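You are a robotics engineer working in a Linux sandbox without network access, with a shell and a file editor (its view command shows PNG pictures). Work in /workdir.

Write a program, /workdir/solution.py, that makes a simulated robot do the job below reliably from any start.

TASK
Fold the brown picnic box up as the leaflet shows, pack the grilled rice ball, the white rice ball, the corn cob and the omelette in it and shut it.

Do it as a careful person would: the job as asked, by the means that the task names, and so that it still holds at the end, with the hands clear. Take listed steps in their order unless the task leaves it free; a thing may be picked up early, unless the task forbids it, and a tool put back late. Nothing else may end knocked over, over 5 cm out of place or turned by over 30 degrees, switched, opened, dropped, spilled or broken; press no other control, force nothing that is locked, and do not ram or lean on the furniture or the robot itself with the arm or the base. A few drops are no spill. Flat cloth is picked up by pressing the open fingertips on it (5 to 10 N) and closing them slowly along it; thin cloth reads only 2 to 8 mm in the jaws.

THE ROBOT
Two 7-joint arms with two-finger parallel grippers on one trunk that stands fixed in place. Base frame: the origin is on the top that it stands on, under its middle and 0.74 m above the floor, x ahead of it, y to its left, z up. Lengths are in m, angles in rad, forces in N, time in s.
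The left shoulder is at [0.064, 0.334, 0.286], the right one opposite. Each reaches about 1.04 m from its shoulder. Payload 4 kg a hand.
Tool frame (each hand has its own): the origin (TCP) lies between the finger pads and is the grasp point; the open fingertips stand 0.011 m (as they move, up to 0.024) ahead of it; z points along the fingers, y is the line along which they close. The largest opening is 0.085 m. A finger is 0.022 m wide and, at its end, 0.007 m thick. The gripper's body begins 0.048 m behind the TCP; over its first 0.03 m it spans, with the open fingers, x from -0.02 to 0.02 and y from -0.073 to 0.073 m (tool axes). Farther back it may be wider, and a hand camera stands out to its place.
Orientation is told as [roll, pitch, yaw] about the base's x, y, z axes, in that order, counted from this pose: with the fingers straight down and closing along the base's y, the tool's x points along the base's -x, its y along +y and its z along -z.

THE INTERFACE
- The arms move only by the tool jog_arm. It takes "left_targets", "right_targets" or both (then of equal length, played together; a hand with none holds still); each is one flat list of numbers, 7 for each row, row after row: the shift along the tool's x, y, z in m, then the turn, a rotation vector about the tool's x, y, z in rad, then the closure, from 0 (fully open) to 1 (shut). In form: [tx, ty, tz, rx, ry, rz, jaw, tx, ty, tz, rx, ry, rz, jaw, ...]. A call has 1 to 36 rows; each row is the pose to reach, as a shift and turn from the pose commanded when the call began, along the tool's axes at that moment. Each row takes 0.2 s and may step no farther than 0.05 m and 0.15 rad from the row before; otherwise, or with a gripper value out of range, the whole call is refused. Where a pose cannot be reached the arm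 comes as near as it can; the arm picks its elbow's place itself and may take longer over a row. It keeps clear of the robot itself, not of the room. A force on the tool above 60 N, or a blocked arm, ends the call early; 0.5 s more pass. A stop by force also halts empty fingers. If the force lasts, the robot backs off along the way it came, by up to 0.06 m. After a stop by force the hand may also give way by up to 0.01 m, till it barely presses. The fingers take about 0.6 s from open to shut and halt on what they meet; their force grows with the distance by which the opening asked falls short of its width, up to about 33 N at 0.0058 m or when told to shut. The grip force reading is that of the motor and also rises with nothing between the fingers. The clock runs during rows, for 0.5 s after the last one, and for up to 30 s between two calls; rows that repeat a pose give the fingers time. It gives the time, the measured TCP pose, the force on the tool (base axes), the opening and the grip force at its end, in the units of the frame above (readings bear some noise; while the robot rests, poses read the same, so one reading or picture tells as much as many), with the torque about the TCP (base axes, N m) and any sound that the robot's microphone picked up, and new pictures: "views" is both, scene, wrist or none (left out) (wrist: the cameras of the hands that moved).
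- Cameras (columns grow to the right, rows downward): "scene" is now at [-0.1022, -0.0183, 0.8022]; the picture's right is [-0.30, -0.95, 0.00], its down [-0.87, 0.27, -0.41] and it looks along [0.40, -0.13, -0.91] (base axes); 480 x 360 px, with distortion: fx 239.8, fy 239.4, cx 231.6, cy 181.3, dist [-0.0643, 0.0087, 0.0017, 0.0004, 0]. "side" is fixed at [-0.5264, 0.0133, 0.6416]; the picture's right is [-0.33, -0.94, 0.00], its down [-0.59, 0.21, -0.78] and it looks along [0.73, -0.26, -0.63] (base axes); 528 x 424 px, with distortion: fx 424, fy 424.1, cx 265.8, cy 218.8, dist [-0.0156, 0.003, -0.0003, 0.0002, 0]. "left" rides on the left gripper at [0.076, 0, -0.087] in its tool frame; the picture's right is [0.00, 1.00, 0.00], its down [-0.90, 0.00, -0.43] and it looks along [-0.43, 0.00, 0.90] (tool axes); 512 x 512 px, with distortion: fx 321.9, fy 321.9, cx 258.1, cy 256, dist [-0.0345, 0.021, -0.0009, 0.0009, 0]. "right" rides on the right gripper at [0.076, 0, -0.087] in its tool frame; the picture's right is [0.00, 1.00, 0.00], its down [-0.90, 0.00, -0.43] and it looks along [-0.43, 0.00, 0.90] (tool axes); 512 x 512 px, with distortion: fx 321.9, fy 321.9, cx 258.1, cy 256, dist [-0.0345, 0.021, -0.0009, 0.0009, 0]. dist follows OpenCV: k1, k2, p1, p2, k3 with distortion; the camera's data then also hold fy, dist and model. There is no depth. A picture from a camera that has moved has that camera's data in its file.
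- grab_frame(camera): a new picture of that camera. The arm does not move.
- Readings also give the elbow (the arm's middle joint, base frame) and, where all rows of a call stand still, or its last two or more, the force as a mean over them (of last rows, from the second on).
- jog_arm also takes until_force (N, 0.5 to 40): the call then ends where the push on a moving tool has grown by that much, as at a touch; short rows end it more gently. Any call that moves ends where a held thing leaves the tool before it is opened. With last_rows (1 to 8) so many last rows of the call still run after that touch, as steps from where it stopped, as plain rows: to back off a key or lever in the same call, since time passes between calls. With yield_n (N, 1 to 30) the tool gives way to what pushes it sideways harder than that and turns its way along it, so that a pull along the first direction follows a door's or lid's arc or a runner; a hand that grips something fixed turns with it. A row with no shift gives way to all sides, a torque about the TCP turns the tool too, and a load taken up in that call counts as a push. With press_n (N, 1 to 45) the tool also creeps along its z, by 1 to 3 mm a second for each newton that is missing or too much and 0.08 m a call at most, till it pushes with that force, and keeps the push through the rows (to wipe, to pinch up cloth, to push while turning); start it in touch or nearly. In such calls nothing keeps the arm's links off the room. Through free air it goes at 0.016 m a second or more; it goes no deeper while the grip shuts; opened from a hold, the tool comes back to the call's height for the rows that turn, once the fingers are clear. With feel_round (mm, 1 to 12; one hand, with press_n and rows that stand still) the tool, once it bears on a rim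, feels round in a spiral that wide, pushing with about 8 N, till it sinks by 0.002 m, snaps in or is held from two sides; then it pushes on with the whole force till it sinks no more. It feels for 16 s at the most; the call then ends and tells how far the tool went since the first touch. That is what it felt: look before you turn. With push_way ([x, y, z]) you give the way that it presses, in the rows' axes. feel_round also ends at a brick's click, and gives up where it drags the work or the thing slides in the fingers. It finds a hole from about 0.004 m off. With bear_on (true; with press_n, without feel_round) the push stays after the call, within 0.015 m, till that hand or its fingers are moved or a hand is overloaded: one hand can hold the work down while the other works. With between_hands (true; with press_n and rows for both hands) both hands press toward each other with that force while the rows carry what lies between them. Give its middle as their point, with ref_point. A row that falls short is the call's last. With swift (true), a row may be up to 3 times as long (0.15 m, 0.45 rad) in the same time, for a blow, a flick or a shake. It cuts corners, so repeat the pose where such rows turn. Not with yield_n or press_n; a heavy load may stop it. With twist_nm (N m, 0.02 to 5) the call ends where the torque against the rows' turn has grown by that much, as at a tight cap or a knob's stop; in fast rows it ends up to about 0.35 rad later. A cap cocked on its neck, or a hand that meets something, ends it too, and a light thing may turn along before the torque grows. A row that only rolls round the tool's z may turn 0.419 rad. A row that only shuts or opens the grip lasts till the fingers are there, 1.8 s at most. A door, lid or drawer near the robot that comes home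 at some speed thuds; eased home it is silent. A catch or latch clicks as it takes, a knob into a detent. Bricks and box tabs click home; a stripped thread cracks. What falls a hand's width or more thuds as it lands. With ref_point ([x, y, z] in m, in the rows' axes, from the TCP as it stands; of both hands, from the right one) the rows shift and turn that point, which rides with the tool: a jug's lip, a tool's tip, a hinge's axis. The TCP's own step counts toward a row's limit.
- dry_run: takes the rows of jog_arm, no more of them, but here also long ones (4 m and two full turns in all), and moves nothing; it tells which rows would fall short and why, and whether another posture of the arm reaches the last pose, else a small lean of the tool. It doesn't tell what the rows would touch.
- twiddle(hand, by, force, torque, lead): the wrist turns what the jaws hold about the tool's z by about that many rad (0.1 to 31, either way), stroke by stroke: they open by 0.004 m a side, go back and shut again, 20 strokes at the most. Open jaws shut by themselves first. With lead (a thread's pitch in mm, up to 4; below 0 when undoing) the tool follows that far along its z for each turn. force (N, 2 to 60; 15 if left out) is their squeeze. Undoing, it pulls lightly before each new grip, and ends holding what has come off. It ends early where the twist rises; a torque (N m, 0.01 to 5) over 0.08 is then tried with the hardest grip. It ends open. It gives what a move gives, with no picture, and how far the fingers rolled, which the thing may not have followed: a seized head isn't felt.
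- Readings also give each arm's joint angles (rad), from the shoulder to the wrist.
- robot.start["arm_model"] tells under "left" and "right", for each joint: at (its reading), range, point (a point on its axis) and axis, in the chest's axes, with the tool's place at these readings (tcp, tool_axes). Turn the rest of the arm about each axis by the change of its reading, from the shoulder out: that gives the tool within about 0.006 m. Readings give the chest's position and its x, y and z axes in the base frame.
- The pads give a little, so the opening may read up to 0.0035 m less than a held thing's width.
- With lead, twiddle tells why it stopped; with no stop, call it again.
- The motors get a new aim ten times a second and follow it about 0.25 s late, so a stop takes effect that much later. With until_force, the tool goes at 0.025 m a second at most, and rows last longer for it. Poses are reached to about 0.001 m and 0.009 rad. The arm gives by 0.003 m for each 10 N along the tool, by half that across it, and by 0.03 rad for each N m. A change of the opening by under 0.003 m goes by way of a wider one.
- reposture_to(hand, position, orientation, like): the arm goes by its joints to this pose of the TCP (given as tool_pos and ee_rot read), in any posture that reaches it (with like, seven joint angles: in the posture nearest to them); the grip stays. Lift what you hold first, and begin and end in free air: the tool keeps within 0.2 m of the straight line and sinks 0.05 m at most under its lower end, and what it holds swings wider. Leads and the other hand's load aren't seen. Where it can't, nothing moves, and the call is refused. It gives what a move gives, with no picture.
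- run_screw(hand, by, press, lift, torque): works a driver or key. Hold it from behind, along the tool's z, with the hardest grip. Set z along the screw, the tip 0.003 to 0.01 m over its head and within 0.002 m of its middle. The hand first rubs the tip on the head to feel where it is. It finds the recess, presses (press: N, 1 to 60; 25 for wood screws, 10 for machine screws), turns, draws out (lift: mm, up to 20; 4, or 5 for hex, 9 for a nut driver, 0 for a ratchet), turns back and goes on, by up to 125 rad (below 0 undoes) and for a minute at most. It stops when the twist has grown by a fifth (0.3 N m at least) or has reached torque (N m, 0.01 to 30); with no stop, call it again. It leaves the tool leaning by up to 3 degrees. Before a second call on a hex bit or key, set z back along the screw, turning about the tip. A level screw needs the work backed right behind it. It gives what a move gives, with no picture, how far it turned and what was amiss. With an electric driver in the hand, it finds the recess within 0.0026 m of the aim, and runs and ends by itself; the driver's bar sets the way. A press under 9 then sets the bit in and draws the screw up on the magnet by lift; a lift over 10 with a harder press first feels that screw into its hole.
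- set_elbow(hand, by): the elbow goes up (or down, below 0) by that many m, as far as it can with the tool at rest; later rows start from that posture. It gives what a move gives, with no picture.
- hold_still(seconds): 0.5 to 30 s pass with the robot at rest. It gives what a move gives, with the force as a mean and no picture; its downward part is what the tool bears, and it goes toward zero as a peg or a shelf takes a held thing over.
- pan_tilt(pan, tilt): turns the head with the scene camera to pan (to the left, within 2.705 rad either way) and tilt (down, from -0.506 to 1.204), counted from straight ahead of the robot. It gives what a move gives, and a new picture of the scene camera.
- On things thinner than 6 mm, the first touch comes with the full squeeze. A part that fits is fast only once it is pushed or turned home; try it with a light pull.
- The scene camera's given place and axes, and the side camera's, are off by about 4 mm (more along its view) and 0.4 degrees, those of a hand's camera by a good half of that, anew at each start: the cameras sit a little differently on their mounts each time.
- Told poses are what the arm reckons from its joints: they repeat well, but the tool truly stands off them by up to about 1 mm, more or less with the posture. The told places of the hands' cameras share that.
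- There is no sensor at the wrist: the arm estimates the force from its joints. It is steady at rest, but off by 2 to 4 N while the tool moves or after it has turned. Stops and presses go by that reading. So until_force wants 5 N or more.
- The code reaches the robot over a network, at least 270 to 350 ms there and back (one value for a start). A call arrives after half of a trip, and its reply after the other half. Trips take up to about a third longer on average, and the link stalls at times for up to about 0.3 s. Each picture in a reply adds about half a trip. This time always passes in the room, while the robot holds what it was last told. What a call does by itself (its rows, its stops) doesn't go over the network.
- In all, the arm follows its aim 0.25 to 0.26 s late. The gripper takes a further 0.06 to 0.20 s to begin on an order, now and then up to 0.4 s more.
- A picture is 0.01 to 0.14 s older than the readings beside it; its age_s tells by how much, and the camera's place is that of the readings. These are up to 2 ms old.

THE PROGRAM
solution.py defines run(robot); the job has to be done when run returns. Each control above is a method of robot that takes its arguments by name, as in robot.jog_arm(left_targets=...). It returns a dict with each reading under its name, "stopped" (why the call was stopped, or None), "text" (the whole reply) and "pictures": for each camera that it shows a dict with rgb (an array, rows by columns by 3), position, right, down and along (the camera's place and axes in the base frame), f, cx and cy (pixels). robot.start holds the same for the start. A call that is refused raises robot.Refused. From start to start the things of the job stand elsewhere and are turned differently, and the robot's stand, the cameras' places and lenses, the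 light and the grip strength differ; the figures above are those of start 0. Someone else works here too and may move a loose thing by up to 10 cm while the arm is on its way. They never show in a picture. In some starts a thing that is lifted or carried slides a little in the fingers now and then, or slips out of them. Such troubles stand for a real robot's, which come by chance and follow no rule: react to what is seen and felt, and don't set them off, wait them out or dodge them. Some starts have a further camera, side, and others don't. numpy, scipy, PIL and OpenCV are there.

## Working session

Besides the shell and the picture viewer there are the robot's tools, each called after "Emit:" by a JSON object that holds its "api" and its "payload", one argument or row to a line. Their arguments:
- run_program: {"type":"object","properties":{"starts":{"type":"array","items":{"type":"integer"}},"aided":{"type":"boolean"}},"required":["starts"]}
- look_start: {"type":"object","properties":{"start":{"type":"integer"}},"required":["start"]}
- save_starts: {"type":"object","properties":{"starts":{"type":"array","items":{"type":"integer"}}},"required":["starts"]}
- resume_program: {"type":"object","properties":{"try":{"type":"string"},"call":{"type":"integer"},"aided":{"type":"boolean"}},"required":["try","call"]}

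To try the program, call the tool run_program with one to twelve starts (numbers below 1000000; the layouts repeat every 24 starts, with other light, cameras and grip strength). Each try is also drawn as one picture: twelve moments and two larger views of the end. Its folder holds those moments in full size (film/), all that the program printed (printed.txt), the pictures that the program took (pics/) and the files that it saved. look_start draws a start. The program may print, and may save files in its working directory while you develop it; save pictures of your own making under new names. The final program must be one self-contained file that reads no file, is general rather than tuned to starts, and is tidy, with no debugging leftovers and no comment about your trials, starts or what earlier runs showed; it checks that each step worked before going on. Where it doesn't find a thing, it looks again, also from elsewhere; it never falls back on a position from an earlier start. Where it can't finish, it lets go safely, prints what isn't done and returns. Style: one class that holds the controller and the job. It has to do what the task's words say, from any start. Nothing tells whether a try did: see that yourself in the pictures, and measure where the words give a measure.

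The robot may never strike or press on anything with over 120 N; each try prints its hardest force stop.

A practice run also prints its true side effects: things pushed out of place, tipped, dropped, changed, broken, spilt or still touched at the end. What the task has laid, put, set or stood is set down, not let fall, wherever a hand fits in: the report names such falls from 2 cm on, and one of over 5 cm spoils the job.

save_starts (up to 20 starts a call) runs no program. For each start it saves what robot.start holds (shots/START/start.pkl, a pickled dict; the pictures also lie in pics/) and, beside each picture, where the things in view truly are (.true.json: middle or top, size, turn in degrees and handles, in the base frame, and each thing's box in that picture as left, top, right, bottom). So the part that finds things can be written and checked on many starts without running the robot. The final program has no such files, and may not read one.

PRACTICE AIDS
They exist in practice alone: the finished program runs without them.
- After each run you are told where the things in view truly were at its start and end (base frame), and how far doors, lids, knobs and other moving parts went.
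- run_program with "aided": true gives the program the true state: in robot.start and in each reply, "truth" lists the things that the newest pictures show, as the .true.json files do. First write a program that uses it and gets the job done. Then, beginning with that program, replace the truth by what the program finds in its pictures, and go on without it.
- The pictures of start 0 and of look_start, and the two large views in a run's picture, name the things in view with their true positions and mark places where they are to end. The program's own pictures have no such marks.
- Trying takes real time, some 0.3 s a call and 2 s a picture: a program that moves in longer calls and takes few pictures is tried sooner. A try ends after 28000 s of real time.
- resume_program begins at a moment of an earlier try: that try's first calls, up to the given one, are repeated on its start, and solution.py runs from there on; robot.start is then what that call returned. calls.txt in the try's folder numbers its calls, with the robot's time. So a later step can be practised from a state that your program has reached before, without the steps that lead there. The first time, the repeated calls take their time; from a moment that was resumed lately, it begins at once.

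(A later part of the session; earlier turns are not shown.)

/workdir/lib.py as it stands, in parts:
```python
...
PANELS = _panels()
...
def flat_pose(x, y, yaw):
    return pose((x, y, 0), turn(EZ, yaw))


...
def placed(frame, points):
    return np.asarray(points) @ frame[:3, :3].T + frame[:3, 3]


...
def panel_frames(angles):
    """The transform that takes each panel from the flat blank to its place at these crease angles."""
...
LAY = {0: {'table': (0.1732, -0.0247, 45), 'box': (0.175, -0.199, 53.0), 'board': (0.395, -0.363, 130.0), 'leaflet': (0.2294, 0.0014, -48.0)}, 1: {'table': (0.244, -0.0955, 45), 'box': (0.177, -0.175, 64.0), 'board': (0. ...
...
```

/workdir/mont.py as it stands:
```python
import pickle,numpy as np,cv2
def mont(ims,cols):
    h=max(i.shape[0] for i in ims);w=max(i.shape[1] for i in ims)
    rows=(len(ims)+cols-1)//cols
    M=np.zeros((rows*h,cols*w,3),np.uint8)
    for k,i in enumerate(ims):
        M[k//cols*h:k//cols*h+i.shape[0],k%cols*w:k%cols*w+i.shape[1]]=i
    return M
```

```bash
cd /workdir; cat t1.py t3.py e5.py e7.py e8.py; cat lay.txt; cat tr.py cam.py sh.py
```

```text
from lib import *
from tr import start
import sys
class Fake: 
    def __init__(s,i): s.start=start(i)
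STEPS=['right side','left side','right front ear','left front ear','right back ear','left back ear','front','right wing','left wing','flap']
if __name__=='__main__':
  d=Dev(Fake(0));ang={};PL=[]
  for n in STEPS:
    w,h,ang=d.fold_plan(n,ang);PL.append((w,h))
  print([(len(w),len(h)) for w,h in PL])
  for i in range(24):
    d=Dev(Fake(i));d.layout(i);t=time.time();out=[]
    for w,h in PL:
        W=d.moves(w,d.box);b=W and d.pair(W,d.moves(h[:400],d.box))
        out.append(f'{b[1].hand[0]}{b[0]:.1f}' if b else ' -- ' if W else ' xx ')
    print(i,*out,round(time.time()-t,1))
exec(open('solution.py').read())
from tr import *
class R: start=start(5); Refused=Exception
d=Dev(R); d.layout(5); T=truth(5); T=T if isinstance(T,dict) else {t['name']:t for t in T}
cnt=lambda L:[sum(m.hand==h for m in L) for h in HANDS]
for b in [(.333,-.319,59),(.42,-.39,45),(.38,-.39,45),(.38,-.4,20)]:
  d.box=flat_pose(*b); print(b)
  for name,w,ways,spot,pw in (('grilled rice ball',.05,range(0,360,60),(-.035,.033),0),('white rice ball',.05,range(0,360,60),(.035,.033),0),('corn cob',.047,range(0,360,30),(-.033,-.027),90),('omelette',.034,(0,180),(.037,-.027),90)):
        t=T[name]; F=flat_pose(*t['centre'][:2],t['yaw']); bd=d.board
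        ways=[a for a in ways if len(ways)==2 or abs((F[:3,:3]@turn(EZ,a)[:,1])@d.board[:3,1])<.52]; d.board=None
        print('  ',name,[(cnt(d.moves(food_strokes(w,.012,ways,lean),F)), cnt(d.moves(food_strokes(w,CARD,(pw,pw+180),lean),d.box@pose((*spot,0))))) for lean in (0,14,-14)]); d.board=bd
  W=d.moves(crease_strokes('back',shut_way(),(0,),(0,)),d.box); P=d.moves(backstop_strokes(),d.box)
  r=d.pair([m._replace(spheres=m.spheres[8:]) for m in W],P); print(cnt(W),cnt(P),r and (r[0],r[1].hand))


def run(robot):
    d = Dev(robot); d.layout(5); d.truth(say='start')
    for name in ['right side','left side','right front ear','left front ear','right back ear','left back ear','front']:
        d.stepwise={'front':13}.get(name,0)
        cost, work, hold = d.fold(name)
        d.truth(say=name); d.extra()


def run(robot):
    d = Dev(robot); d.layout(5)
    d.angles.update({n: 90 for n in PANELS if n.endswith(('ear','side'))})
    d.truth(say='start'); d.resume_hold('left')
    d.carry_box((.36,-.39,30)); d.truth(say='carried'); d.extra()
    d.stepwise=4
    for name in ['front']:
        cost, work, hold = d.fold(name)
        print(d.describe(work),d.describe(hold)); d.truth(say='  ->'); d.extra()


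def lid_point(back, lid, r, off=0):
    "u (outward from back crease), z of a point on the lid's outer face"
    b, t = np.radians(back), np.radians(back+lid)
    return np.array([.0509*np.cos(b)+r*np.cos(t)+(CARD/2+off)*np.sin(t), CARD/2+.0509*np.sin(b)+r*np.sin(t)-(CARD/2+off)*np.cos(t)])
def raise_strokes():
    out=[]
    for x,spin,lean,roll in itertools.product((0,-.03,.03),(0,180),LEANS,(0,13)):
        tilt=turn(EX,roll); axes=tilt@attitude(EY,spin,lean)
        grip=np.array([x,.0866,.0016])+tilt@(EZ*.032)+axes[:,2]*.014
        def at(b,r=.217): return grip+turn(EX,b)@(EY*r)
        keys=[(at(0,.214)+EZ*z,axes,o,3) for z,o in ((.06,.04),(0,.04),(0,0))]
        keys+=[(at(b),axes,0,3) for b in (12,25,38,50,63,75,88,70,52)]
        keys+=[(at(52)+EZ*z,axes,.085,3) for z in (0,.06)]
        out.append(stroke(keys,(lean/45)**2+(13-roll)/100))
    return out
def run(robot):
    d = Dev(robot); d.layout(5)
    d.angles.update({n: 90 for n in PANELS if n not in ('back','lid')})
    d.truth()
    P=d.moves(grip_strokes(['front','left side','right side']),d.box)
    cost,work,hold=d.pair(d.moves(raise_strokes(),d.box),P)
    print(d.describe(work),d.describe(hold))
    for m in (hold,work): d.set_opening(m.hand,m.stroke.openings[0])
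    d.travel({hold.hand:hold.joints[0],work.hand:work.joints[0]})
    d.play(hold); d.stepwise=3
    d.play(work,last=10); robot.hold_still(seconds=8)
    d.stepwise=1; d.play(work,first=10); d.extra()
    d.truth(say='end')
{0: {'table': (0.1732, -0.0247, 45), 'box': (0.175, -0.199, 53.0), 'board': (0.395, -0.363, 130.0), 'leaflet': (0.2294, 0.0014, -48.0)}, 1: {'table': (0.244, -0.0955, 45), 'box': (0.177, -0.175, 64.0), 'board': (0.508, -0.454, -31.0), 'leaflet': (0.2832, 0.0075, -43.0)}, 2: {'table': (0.1732, -0.0247, 45), 'box': (0.167, -0.169, 18.0), 'board': (0.419, -0.355, -1.0), 'leaflet': (0.287, 0.0567, -44.0)}, 3: {'table': (0.255, 0.21, 0), 'box': (0.035, 0.18, 0.0), 'board': (0.226, -0.119, -71.0), 'leaflet': (0.3252, 0.2419, -99.0)}, 4: {'table': (0.35, -0.2015, 45), 'box': (0.281, -0.35, 35.0), 'board': (0.501, -0.573, 122.0), 'leaflet': (0.4384, -0.2026, -42.0)}, 5: {'table': (0.35, -0.2015, 45), 'box': (0.32, -0.366, 67.0), 'board': (0.642, -0.433, -25.0), 'leaflet': (0.4145, -0.1338, -47.0)}, 6: {'table': (-0.005, 0.14, -180), 'box': (0.162, 0.138, -177.0), 'board': (0.103, 0.542, -111.0), 'leaflet': (-0.105, 0.13, -270)}, 7: {'table': (0.255, 0.21, 0), 'box': (0.021, 0.165, -2.0), 'board': (0.284, -0.206, 9.0), 'leaflet': (0.2974, 0.2757, -85.0)}, 8: {'table': (0.1732, -0.0247, 45), 'box': (0.183, -0.192, 51.0), 'board': (0.515, -0.264, 149.0), 'leaflet': (0.2441, 0.0322, -54.0)}, 9: {'table': (-0.1167, -0.1096, 135), 'box': (0.1, -0.126, 145.0), 'board': (0.235, 0.099, 46.0), 'leaflet': (-0.1945, -0.046, 45)}, 10: {'table': (0.255, 0.21, 0), 'box': (0.053, 0.155, -2.0), 'board': (0.153, -0.155, -82.0), 'leaflet': (0.3609, 0.2552, -98.0)}, 11: {'table': (0.255, 0.21, 0), 'box': (0.149, 0.112, 1.0), 'board': (0.269, -0.162, -74.0), 'leaflet': (0.3172,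 0.2561, -81.0)}, 12: {'table': (0.244, -0.0955, 45), 'box': (0.233, -0.206, 54.0), 'board': (0.383, -0.457, -36.0), 'leaflet': (0.3155, 0.0072, -47.0)}, 13: {'table': (0.35, -0.2015, 45), 'box': (0.288, -0.327, 54.0), 'board': (0.537, -0.51, -68.0), 'leaflet': (0.3124, -0.0636, -48.0)}, 14: {'table': (0.255, -0.09, 0), 'box': (0.028, -0.163, -8.0), 'board': (0.292, -0.497, 44.0), 'leaflet': (0.3132, -0.0984, -94.0)}, 15: {'table': (0.244, -0.0955, 45), 'box': (0.244, -0.25, 47.0), 'board': (0.503, -0.476, 143.0), 'leaflet': (0.2589, -0.0178, -40.0)}, 16: {'table': (0.255, 0.21, 0), 'box': (0.19, 0.123, 6.0), 'board': (0.289, -0.155, -56.0), 'leaflet': (0.3501, 0.2573, -92.0)}, 17: {'table': (0.255, -0.09, 0), 'box': (0.054, -0.159, 0.0), 'board': (0.315, -0.485, -11.0), 'leaflet': (0.3685, -0.0611, -96.0)}, 18: {'table': (0.35, -0.2015, 45), 'box': (0.29, -0.365, 47.0), 'board': (0.601, -0.452, -168.0), 'leaflet': (0.3627, -0.0846, -32.0)}, 19: {'table': (0.244, -0.0955, 45), 'box': (0.216, -0.261, 53.0), 'board': (0.464, -0.49, -29.0), 'leaflet': (0.3394, -0.1276, -42.0)}, 20: {'table': (0.244, -0.0955, 45), 'box': (0.227, -0.24, 36.0), 'board': (0.425, -0.436, -59.0), 'leaflet': (0.2563, -0.0137, -57.0)}, 21: {'table': (0.35, -0.2015, 45), 'box': (0.241, -0.371, 46.0), 'board': (0.466, -0.501, -45.0), 'leaflet': (0.3185, -0.0898, -47.0)}, 22: {'table': (0.244, -0.0955, 45), 'box': (0.191, -0.254, 46.0), 'board': (0.383, -0.427, -47.0), 'leaflet': (0.2145, -0.0178, -47.0)}, 23: {'table': (0.244, -0.0955, 45), 'box': (0.22, -0.26, 52.0), 'board': (0.453, -0.491, -52.0), 'leaflet': (0.28, 0.0067, -44.0)}}import json,glob,pickle,numpy as np
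def truth(i):
    T={}
    for f in glob.glob(f'/workdir/shots/{i}/pics/*.true.json'):
        for t in json.load(open(f))['things']: T[t['name']]=t
    return T
def start(i): return pickle.load(open(f'/workdir/shots/{i}/start.pkl','rb'))
import numpy as np,cv2
def project(p,X):
    X=np.asarray(X,float)-p['position']
    z=X@p['along'];x=X@p['right']/z;y=X@p['down']/z
    k1,k2,p1,p2,k3=p['dist'];r=x*x+y*y;g=1+k1*r+k2*r*r+k3*r**3
    u=(x*g+2*p1*x*y+p2*(r+2*x*x))*p['f']+p['cx'];v=(y*g+p1*(r+2*y*y)+2*p2*x*y)*p['fy']+p['cy']
    bad=(z<=0)|(r>3)
    return np.stack([np.where(bad,-1e4,u),np.where(bad,-1e4,v)],-1)
import sys,glob
from mont import *
# sh.py run pattern cols scale [start end]
fs=sorted(glob.glob(f'runs/{sys.argv[1]}*/{sys.argv[2]}.png'))
if len(sys.argv)>5: fs=eval('fs['+sys.argv[5]+']')
sc=float(sys.argv[4]);ims=[]
for f in fs:
    i=cv2.resize(cv2.imread(f),None,fx=sc,fy=sc,interpolation=cv2.INTER_AREA if sc<1 else cv2.INTER_CUBIC);cv2.putText(i,f.split('/')[-1][:-4],(3,14),0,.5,(0,0,255),1);ims.append(i)
cv2.imwrite('v/a.png',mont(ims,int(sys.argv[3])))
```

```bash
cd /workdir; cat e6.py; ls runs; python3 -c "
import json,glob
print(glob.glob('shots/5/pics/*'))
d=json.load(open(glob.glob('shots/5/pics/*scene*.true.json')[0]))
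for t in (d if isinstance(d,list) else d.get('things',d)): print(t)
"; tail -5 runs/044_start5/calls.txt
```

```text
def run(robot):
    d = Dev(robot); d.layout(5); d.truth(say='start'); d.resume_hold('left'); d.stepwise=11
    for name in ['front']:
        cost, work, hold = d.fold(name)
        print(d.describe(work),d.describe(hold)); d.truth(say='  ->'); d.extra()
003_start5
004_start11
005_start17
005_start3
006_start16
007_start16
008_start16
009_start16
010_start6
011_start5
012_start5
013_start5
014_start5
015_start5
016_start5
017_start5
018_start5
019_start5
020_start5
021_start5
022_start5
023_start5
024_start5
025_start5
026_start5
027_start5
028_start5
029_start5
030_start5
031_start5
032_start5
033_start5
034_start5
035_start5
036_start5
037_start5
038_start5
039_start5
040_start5
041_start5
042_start5
043_start5
044_start5
['shots/5/pics/000_scene.png', 'shots/5/pics/000_left.json', 'shots/5/pics/000_left.png', 'shots/5/pics/000_side.true.json', 'shots/5/pics/000_scene.json', 'shots/5/pics/000_scene.true.json', 'shots/5/pics/000_right.true.json', 'shots/5/pics/000_right.png', 'shots/5/pics/000_left.true.json', 'shots/5/pics/000_side.json', 'shots/5/pics/000_right.json', 'shots/5/pics/000_side.png']
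{'name': 'brown picnic box', 'centre': [0.32, -0.366, 0.002], 'size': [0.173, 0.173, 0.003], 'yaw': 67.0, 'tilt': 0, 'foot_top_z': [0.0, 0.003], 'box': [229, 142, 278, 181]}
{'name': 'grilled rice ball', 'centre': [0.591, -0.538, 0.025], 'size': [0.055, 0.05, 0.026], 'yaw': 5.0, 'tilt': 0, 'foot_top_z': [0.012, 0.038], 'box': [248, 93, 260, 105]}
{'name': 'brown picnic box inside', 'top': [0.318, -0.365, 0.003], 'size': [0.146, 0.136], 'yaw': 67.0}
{'name': 'white rice ball', 'centre': [0.662, -0.392, 0.025], 'size': [0.055, 0.05, 0.026], 'yaw': -33.0, 'tilt': 0, 'foot_top_z': [0.012, 0.039], 'box': [212, 96, 224, 107]}
{'name': 'corn cob', 'centre': [0.626, -0.469, 0.026], 'size': [0.047, 0.047, 0.027], 'yaw': -25.0, 'tilt': 0, 'foot_top_z': [0.012, 0.039], 'box': [232, 95, 242, 107]}
{'name': 'omelette', 'centre': [0.693, -0.322, 0.023], 'size': [0.052, 0.034, 0.022], 'yaw': -19.0, 'tilt': 0, 'foot_top_z': [0.012, 0.034], 'box': [197, 98, 206, 108]}
{'name': 'leaflet', 'centre': [0.484, -0.069, 0.133], 'size': [0.42, 0.193, 0.265], 'yaw': -47.0, 'tilt': 0, 'foot_top_z': [0.0, 0.265], 'box': [97, 70, 208, 214]}
{'name': 'brown picnic box inner wall', 'centre': [0.476, -0.431, 0.002], 'handles': [[0.492, -0.438, 0.002]], 'moves': 'turns', 'axis': [-0.39, -0.92, 0.0], 'pivot': [0.453, -0.422, 0.002], 'now': -0.0, 'shut_open': [90.0, 0.0], 'box': [227, 123, 266, 135]}
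{'name': 'brown picnic box wall top', 'centre': [0.45, -0.42, 0.002], 'moves': 'turns', 'axis': [-0.39, -0.92, 0.0], 'pivot': [0.447, -0.419, 0.002], 'now': -0.0, 'shut_open': [90.0, 0.0], 'box': [228, 131, 266, 136]}
{'name': 'brown picnic box left front ear', 'centre': [0.38, -0.513, 0.002], 'handles': [[0.405, -0.512, 0.002]], 'moves': 'turns', 'axis': [-0.39, -0.92, 0.0], 'pivot': [0.353, -0.502, 0.002], 'now': -0.0, 'shut_open': [90.0, 0.0], 'box': [267, 131, 280, 142]}
{'name': 'brown picnic box front wall', 'centre': [0.423, -0.409, 0.002], 'moves': 'turns', 'axis': [-0.39, -0.92, 0.0], 'pivot': [0.399, -0.399, 0.002], 'now': -0.0, 'shut_open': [90.0, 0.0], 'box': [227, 132, 269, 146]}
{'name': 'pale serving board', 'centre': [0.642, -0.433, 0.006], 'size': [0.1, 0.32, 0.012], 'yaw': -25.0, 'tilt': 0, 'foot_top_z': [0.0, 0.012], 'box': [194, 94, 264, 115]}
{'name': 'brown picnic box left side', 'centre': [0.276, -0.469, 0.002], 'moves': 'turns', 'axis': [-0.92, 0.39, 0.0], 'pivot': [0.286, -0.446, 0.002], 'now': 0.0, 'shut_open': [90.0, 0.0], 'box': [269, 141, 288, 177]}
{'name': 'brown picnic box right front ear', 'centre': [0.467, -0.306, 0.002], 'handles': [[0.486, -0.319, 0.002]], 'moves': 'turns', 'axis': [-0.39, -0.92, 0.0], 'pivot': [0.44, -0.294, 0.002], 'now': -0.0, 'shut_open': [90.0, 0.0], 'box': [216, 135, 228, 147]}
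{'name': 'brown picnic box right side', 'centre': [0.363, -0.262, 0.002], 'moves': 'turns', 'axis': [0.92, -0.39, 0.0], 'pivot': [0.353, -0.286, 0.002], 'now': 0.0, 'shut_open': [90.0, 0.0], 'box': [217, 146, 233, 182]}
{'name': 'brown picnic box left back ear', 'centre': [0.173, -0.426, 0.002], 'handles': [[0.157, -0.408, 0.002]], 'moves': 'turns', 'axis': [0.39, 0.92, 0.0], 'pivot': [0.199, -0.438, 0.002], 'now': 0.0, 'shut_open': [90.0, 0.0]}
491 878.2 s grab_frame
492 880.0 s jog_arm
493 880.4 s grab_frame
494 880.9 s grab_frame
495 881.4 s grab_frame
```

View /workdir/start0/pics/000_scene.png

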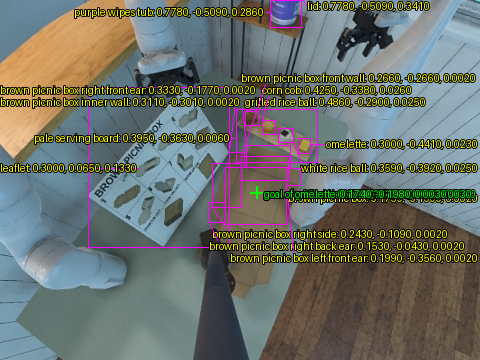

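```bash
cd /workdir; cat > plot.py <<'E'
from lib import *
from mont import mont
import cv2
def draw(L, boxes=(), S=330, label=''):
    T=flat_pose(*L['table']); Ti=np.linalg.inv(T)
    im=np.full((int(.9*S),int(1.36*S),3),255,np.uint8)
    def px(p):
        p=placed(Ti,np.atleast_2d(p)); return np.stack([(.68-p[:,1])*S,(.45-p[:,0])*S],-1).round().astype(np.int32)
    def rect(F,a,b,c,th=1): cv2.polylines(im,[px(placed(F,[[a[0],a[1],0],[b[0],a[1],0],[b[0],b[1],0],[a[0],b[1],0]]))],True,c,th)
    rect(T,(-.35,-.6),(.35,.6),(0,150,0))
    rect(flat_pose(*L['leaflet']),(-.21,0),(.21,.19),(200,0,0))
    rect(flat_pose(*L['board']),(-.05,-.16),(.05,.16),(0,150,200),2)
    for p in ((.064,.334,0),(.064,-.334,0)): cv2.circle(im,tuple(px(p)[0].tolist()),int(.05*S),(0,0,0),2)
    rect(np.eye(4),(-.1,-.03),(.075,.03),(0,0,0)); rect(np.eye(4),(-.042,-.042),(.042,.042),(0,0,0),2)
    for B,ang,c in [(flat_pose(*L['box']),{},(40,80,140))]+list(boxes):
        fr=panel_frames(ang)
        for n,p in PANELS.items(): cv2.polylines(im,[px(placed(B@fr[n],p.outline))],True,c,1)
    cv2.putText(im,label,(3,14),0,.5,(0,0,255),1)
    return im
if __name__=='__main__':
    cv2.imwrite('v/a.png',mont([draw(LAY[i],label=str(i),S=300) for i in range(24)],4))
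E
./mk; python3 plot.py; python3 t1.py
```

```text
[(140, 2515), (140, 1609), (28, 2324), (28, 2132), (28, 2001), (28, 1826), (26, 177), (84, 1697), (84, 989), (56, 1036)]
0 l1.2 r1.5 r1.6 r1.1 l0.3 l0.9  xx   xx  l1.5  xx  1.7
1 l0.7 r1.1 l0.4 r0.8 l0.9 l1.1 r1.1  xx  l1.8  xx  2.4
2 l1.0 l0.6 l0.6  xx  l0.5 l1.0 l1.5 l1.8  xx   --  2.2
3 r1.0 r0.8 l1.1  xx   xx  r1.1  xx  l2.0  --   --  1.3
4 l0.6 r0.7 r0.2 r0.4 l0.2  xx  r1.0 r1.6 l1.1 l1.9 2.9
5 l0.6 r0.5 r0.3 r0.2 l0.2 r1.0  --  l1.7  xx  l1.4 2.0
6 r0.7 l0.5  xx  r0.5  xx  l0.4 l2.6 l0.8 l1.7 l1.0 3.0
7 r0.9 r1.3 r1.8  xx   xx  r1.2  xx  l2.1  --   --  1.3
8 l0.9 r1.6 r1.0 r1.0 l0.3 l0.7  --   xx  l1.7  xx  1.9
9 l1.4 r0.7  xx  r0.3 l0.3  xx   xx  l1.7 r2.5 r1.4 1.7
10 r0.9 r0.7 l0.9  xx  r1.1 r1.0  xx  l2.6 l3.1  --  1.4
11 l1.2 r0.6 l0.3  xx  r0.8 r1.1  --  r2.2  xx  l1.2 1.8
12 l0.6 r0.9 r0.2 r0.6 l0.2  xx   xx  r1.7 l1.1  xx  2.5
13 l0.6 r0.5 r0.2 r0.2 l0.1  xx  r1.1 l1.2 l1.9 l1.3 2.6
14 l1.0  --   xx  l0.8 r0.9  xx   xx  r1.4 r1.8  --  1.0
15 r0.8 r0.9 l0.2 r0.6 l0.3  xx  r0.9 l1.3 l1.0  xx  2.1
16  xx  r0.9 l0.9  xx  r0.7 r1.0  --  r1.6  xx  l1.0 1.6
17 l0.9 l0.8 r1.6 l0.9 r0.7  xx   xx  r1.4 r2.3  --  1.6
18 l0.7 r0.6 r0.2 r0.2 l0.2  xx  r1.2 l1.4 r2.2 l1.1 2.4
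19 l1.1 r0.9 l0.6 r0.6 l0.2  xx  r1.0 l1.3 l1.1 l2.1 2.1
20 r1.4 r1.2 r0.2 r0.9  xx  l1.5  xx  r2.1 l1.8  xx  1.3
21 l0.5 r0.6 r0.4 r0.4 l0.2  xx   xx  l1.2 r1.6 l2.4 1.8
22 l1.3 r1.2 r0.4 r0.9 l0.3  xx   xx  l1.4 l1.2  xx  1.7
23 l0.6 r0.8 l0.2 r0.6 l0.2  xx  r1.0 l1.2 l1.1  xx  1.8
```

View /workdir/v/a.png

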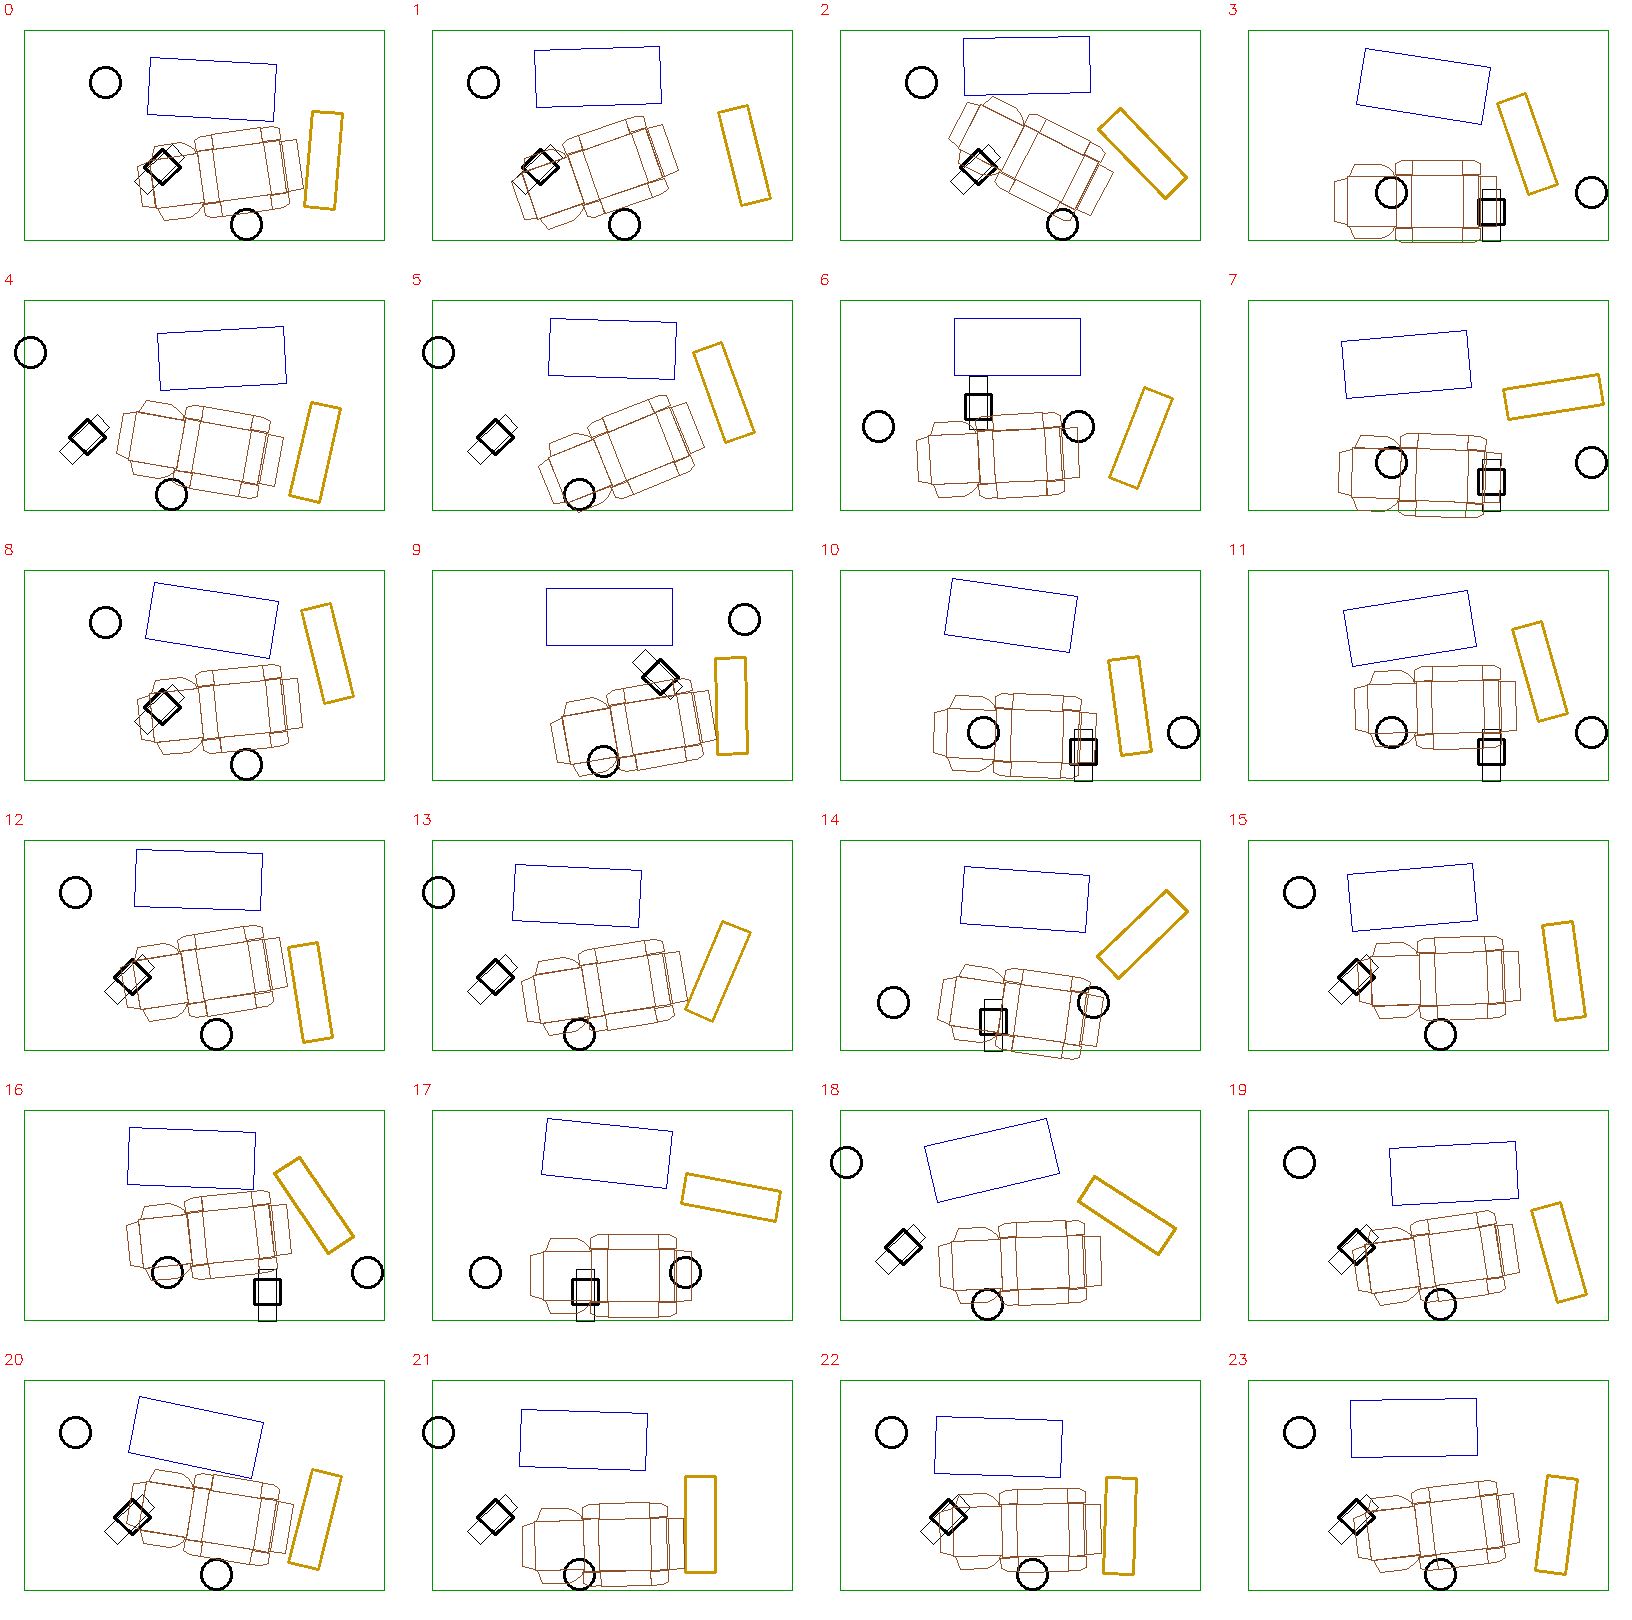

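```bash
cd /workdir; cat runs/044_start5/printed.txt | cut -c1-200; cat runs/042_start5/printed.txt | cut -c1-160 | tail -42; cat runs/025_start5/printed.txt | cut -c1-200 | grep ' t ' ; python3 -c "
A=eval(open('armmodel.txt').read().replace('array','')) ; print(A['left']['range'])"; ls runs/044_start5
```

```text
on (394.2,-393.3,41.8) back=90 flap=60 lid=70 [ 5. -2.  2.] [-1.  3.  1.]
A off (394.2,-393.3,41.8) back=90 flap=60 lid=68 [ 5. -1.  2.] [0. 3. 1.]
 (394.2,-393.3,41.8) back=90 flap=60 lid=68 [ 4. -0.  2.] [-0.  4.  1.]
 (394.2,-393.3,41.8) back=90 flap=68 lid=68 [ 2. -1.  1.] [-2.  4.  0.]
push (394.1,-393.4,41.9) back=90 flap=109 lid=67 [ 4. -5.  1.] [-1.  3.  2.]
push (393.9,-393.3,42.0) back=85 flap=110 lid=72 [  4. -19.   1.] [ 2. 18. 13.]
down (391.9,-390.9,43.3) back=86 flap=104 lid=78 [  6. -18.   3.] [ 0. 15. 14.]
A off (391.4,-390.8,43.4) back=87 flap=92 lid=85 [ 3. -2.  2.] [-1.  3.  1.]
press (391.5,-390.8,43.5) back=88 flap=89 lid=91 [ 3. -1.  2.] [0. 1. 2.]
press (391.5,-390.8,43.5) back=90 flap=88 lid=92 [ 2. -2.  2.] [-0.  3.  4.]
press (391.8,-390.9,43.2) back=90 flap=88 lid=92 [ 3. -3.  2.] [ 1.  7. 12.]
ease (391.9,-391.7,43.4) back=88 flap=85 lid=95 [ 3. -2.  2.] [-3. -0.  3.]
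ease (391.9,-391.6,43.4) back=88 flap=85 lid=95 [ 4. -3.  2.] [-1.  1. -1.]
ease (391.9,-391.6,43.4) back=88 flap=85 lid=95 [ 4. -3.  2.] [-0.  2. -1.]
off (391.9,-391.6,43.4) back=88 flap=85 lid=95 [ 4. -2.  2.] [-1.  1. -1.]
off (391.9,-391.7,43.4) back=88 flap=85 lid=95 [ 4. -1.  2.] [-1.  2.  1.]
peak t 589.1 (332.8,-319.2,59.0) tilt 1 back=85 flap=22 front=90 inner=90 lfe=90 ls=91 lw=103 lid=9 ridge=90 rfe=90 rs=90 rw=103
rest t 599.9 (332.7,-318.9,59.1) tilt 0 back=35 flap=56 front=90 inner=90 lbe=90 lfe=90 ls=91 ridge=90 rs=90 rw=103
carried t 635.9 (391.0,-390.0,42.0) tilt 0 
packed t 761.8 (391.0,-390.0,42.0) tilt 0 
3 [ -0. 184. 181.] F [5. 0. 1.] w 0.0 (392.9,-391.9,42.1) back=64 flap=60 lid=4
4 [  0. 123. 192.] F [5. 1. 2.] w 0.0 (392.8,-391.9,42.1) back=79 lid=6
5 [ -0.  67. 181.] F [ 5. -1.  2.] w 0.0 (392.6,-392.0,42.0) back=90 lid=13
6 [ -1.  30. 160.] F [5. 0. 1.] w 0.0 (393.5,-392.9,41.8) lid=32
7 [ -0.   5. 141.] F [ 5. -1.  3.] w 0.0 (394.3,-393.4,41.9) lid=46
8 [ -0. -15. 122.] F [5. 0. 2.] w 0.0 (394.2,-393.3,41.9) lid=58
9 [ -0. -30. 100.] F [ 5. -1.  3.] w 0.0 (394.3,-393.3,41.9) lid=70
10 [  0. -54. 109.] F [ 5. -1.  1.] w 0.0 (394.2,-393.3,41.9) 
11 [  0. -76. 108.] F [ 4. -1.  2.] w 0.0 (393.9,-393.4,41.9) 
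12 [ -0. -91.  91.] F [ 5. -2.  2.] w 0.0 (393.7,-393.1,41.9) lid=74
13 [  1. -83.  84.] F [ 4. -4.  2.] w 0.0 (390.8,-390.4,41.8) back=86 flap=90 lid=79
14 [  1. -80.  81.] F [ 4. -8.  4.] w 0.0 (389.8,-389.2,41.9) flap=104
15 [  1. -85.  59.] F [ 3. -6.  4.] w 0.0 (389.4,-389.0,42.0) flap=97 lid=86
16 [ -0. -89.  60.] F [ 6. -0.  2.] w 0.0 (397.0,-397.1,42.0) back=76 flap=72 lid=57
17 [  0. -89. 116.] F [ 3. -0.  1.] w 0.0 (397.2,-397.2,42.0) flap=68 lid=55
18 [  0. -40. 116.] F [ 3. -3.  2.] w 0.0 (398.7,-398.6,42.0) back=74 flap=86 lid=49
19 [ -1. -39.  77.] F [ 6. -5.  6.] w 0.0 (401.9,-400.4,43.0) back=66 flap=104 lid=57
20 [ -5. -33.  51.] F [ 4. -3.  4.] w 0.0 (406.7,-401.3,44.9) back=65 flap=133 lid=53
21 [ -6. -20. 116.] F [ 4. -1.  1.] w 0.0 (415.9,-410.9,45.0) back=59 flap=54 lid=46
end t 863.9 (416.0,-411.0,45.0) tilt 0 back=59 flap=54 front=89 lbe=90 ls=91 lw=102 lid=46 ridge=90 rbe=89 rw=102
start t 0.0 (319.6,-365.9,67.3) tilt 0 
right side t 66.1 (320.0,-368.3,66.8) tilt 0 rbe=-45 rfe=-45 rs=83
left side t 109.8 (326.8,-369.8,68.2) tilt 0 lbe=-40 lfe=-41 ls=83 rbe=-45 rfe=-44 rs=84
right front ear t 142.1 (325.6,-372.6,68.1) tilt 0 lbe=-40 ridge=1 rbe=-45 rfe=90 rs=86
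left front ear t 175.0 (327.5,-372.1,69.1) tilt 0 lbe=-40 lfe=90 ls=89 ridge=1 rbe=-45 rs=86
right back ear t 204.9 (327.1,-371.6,69.1) tilt 0 inner=1 lfe=90 ls=89 ridge=1 rbe=90 rfe=90 rs=91
left back ear t 235.9 (328.8,-371.3,69.9) tilt 0 lbe=90 lfe=90 ls=92 rbe=90 rs=91
front t 307.3 (335.0,-379.4,70.6) tilt 0 front=52 inner=83 lbe=90 lfe=89 ls=88 ridge=11 rbe=90 rfe=90 rs=92
[[-3.05433, 3.05433], [-2.19911, 2.19911], [-3.05433, 3.05433], [0.03491, 2.53073], [-3.05433, 3.05433], [-2.04204, 2.04204], [-3.05433, 3.05433]]
calls.txt
film
film.png
pics
printed.txt
solution.py
```

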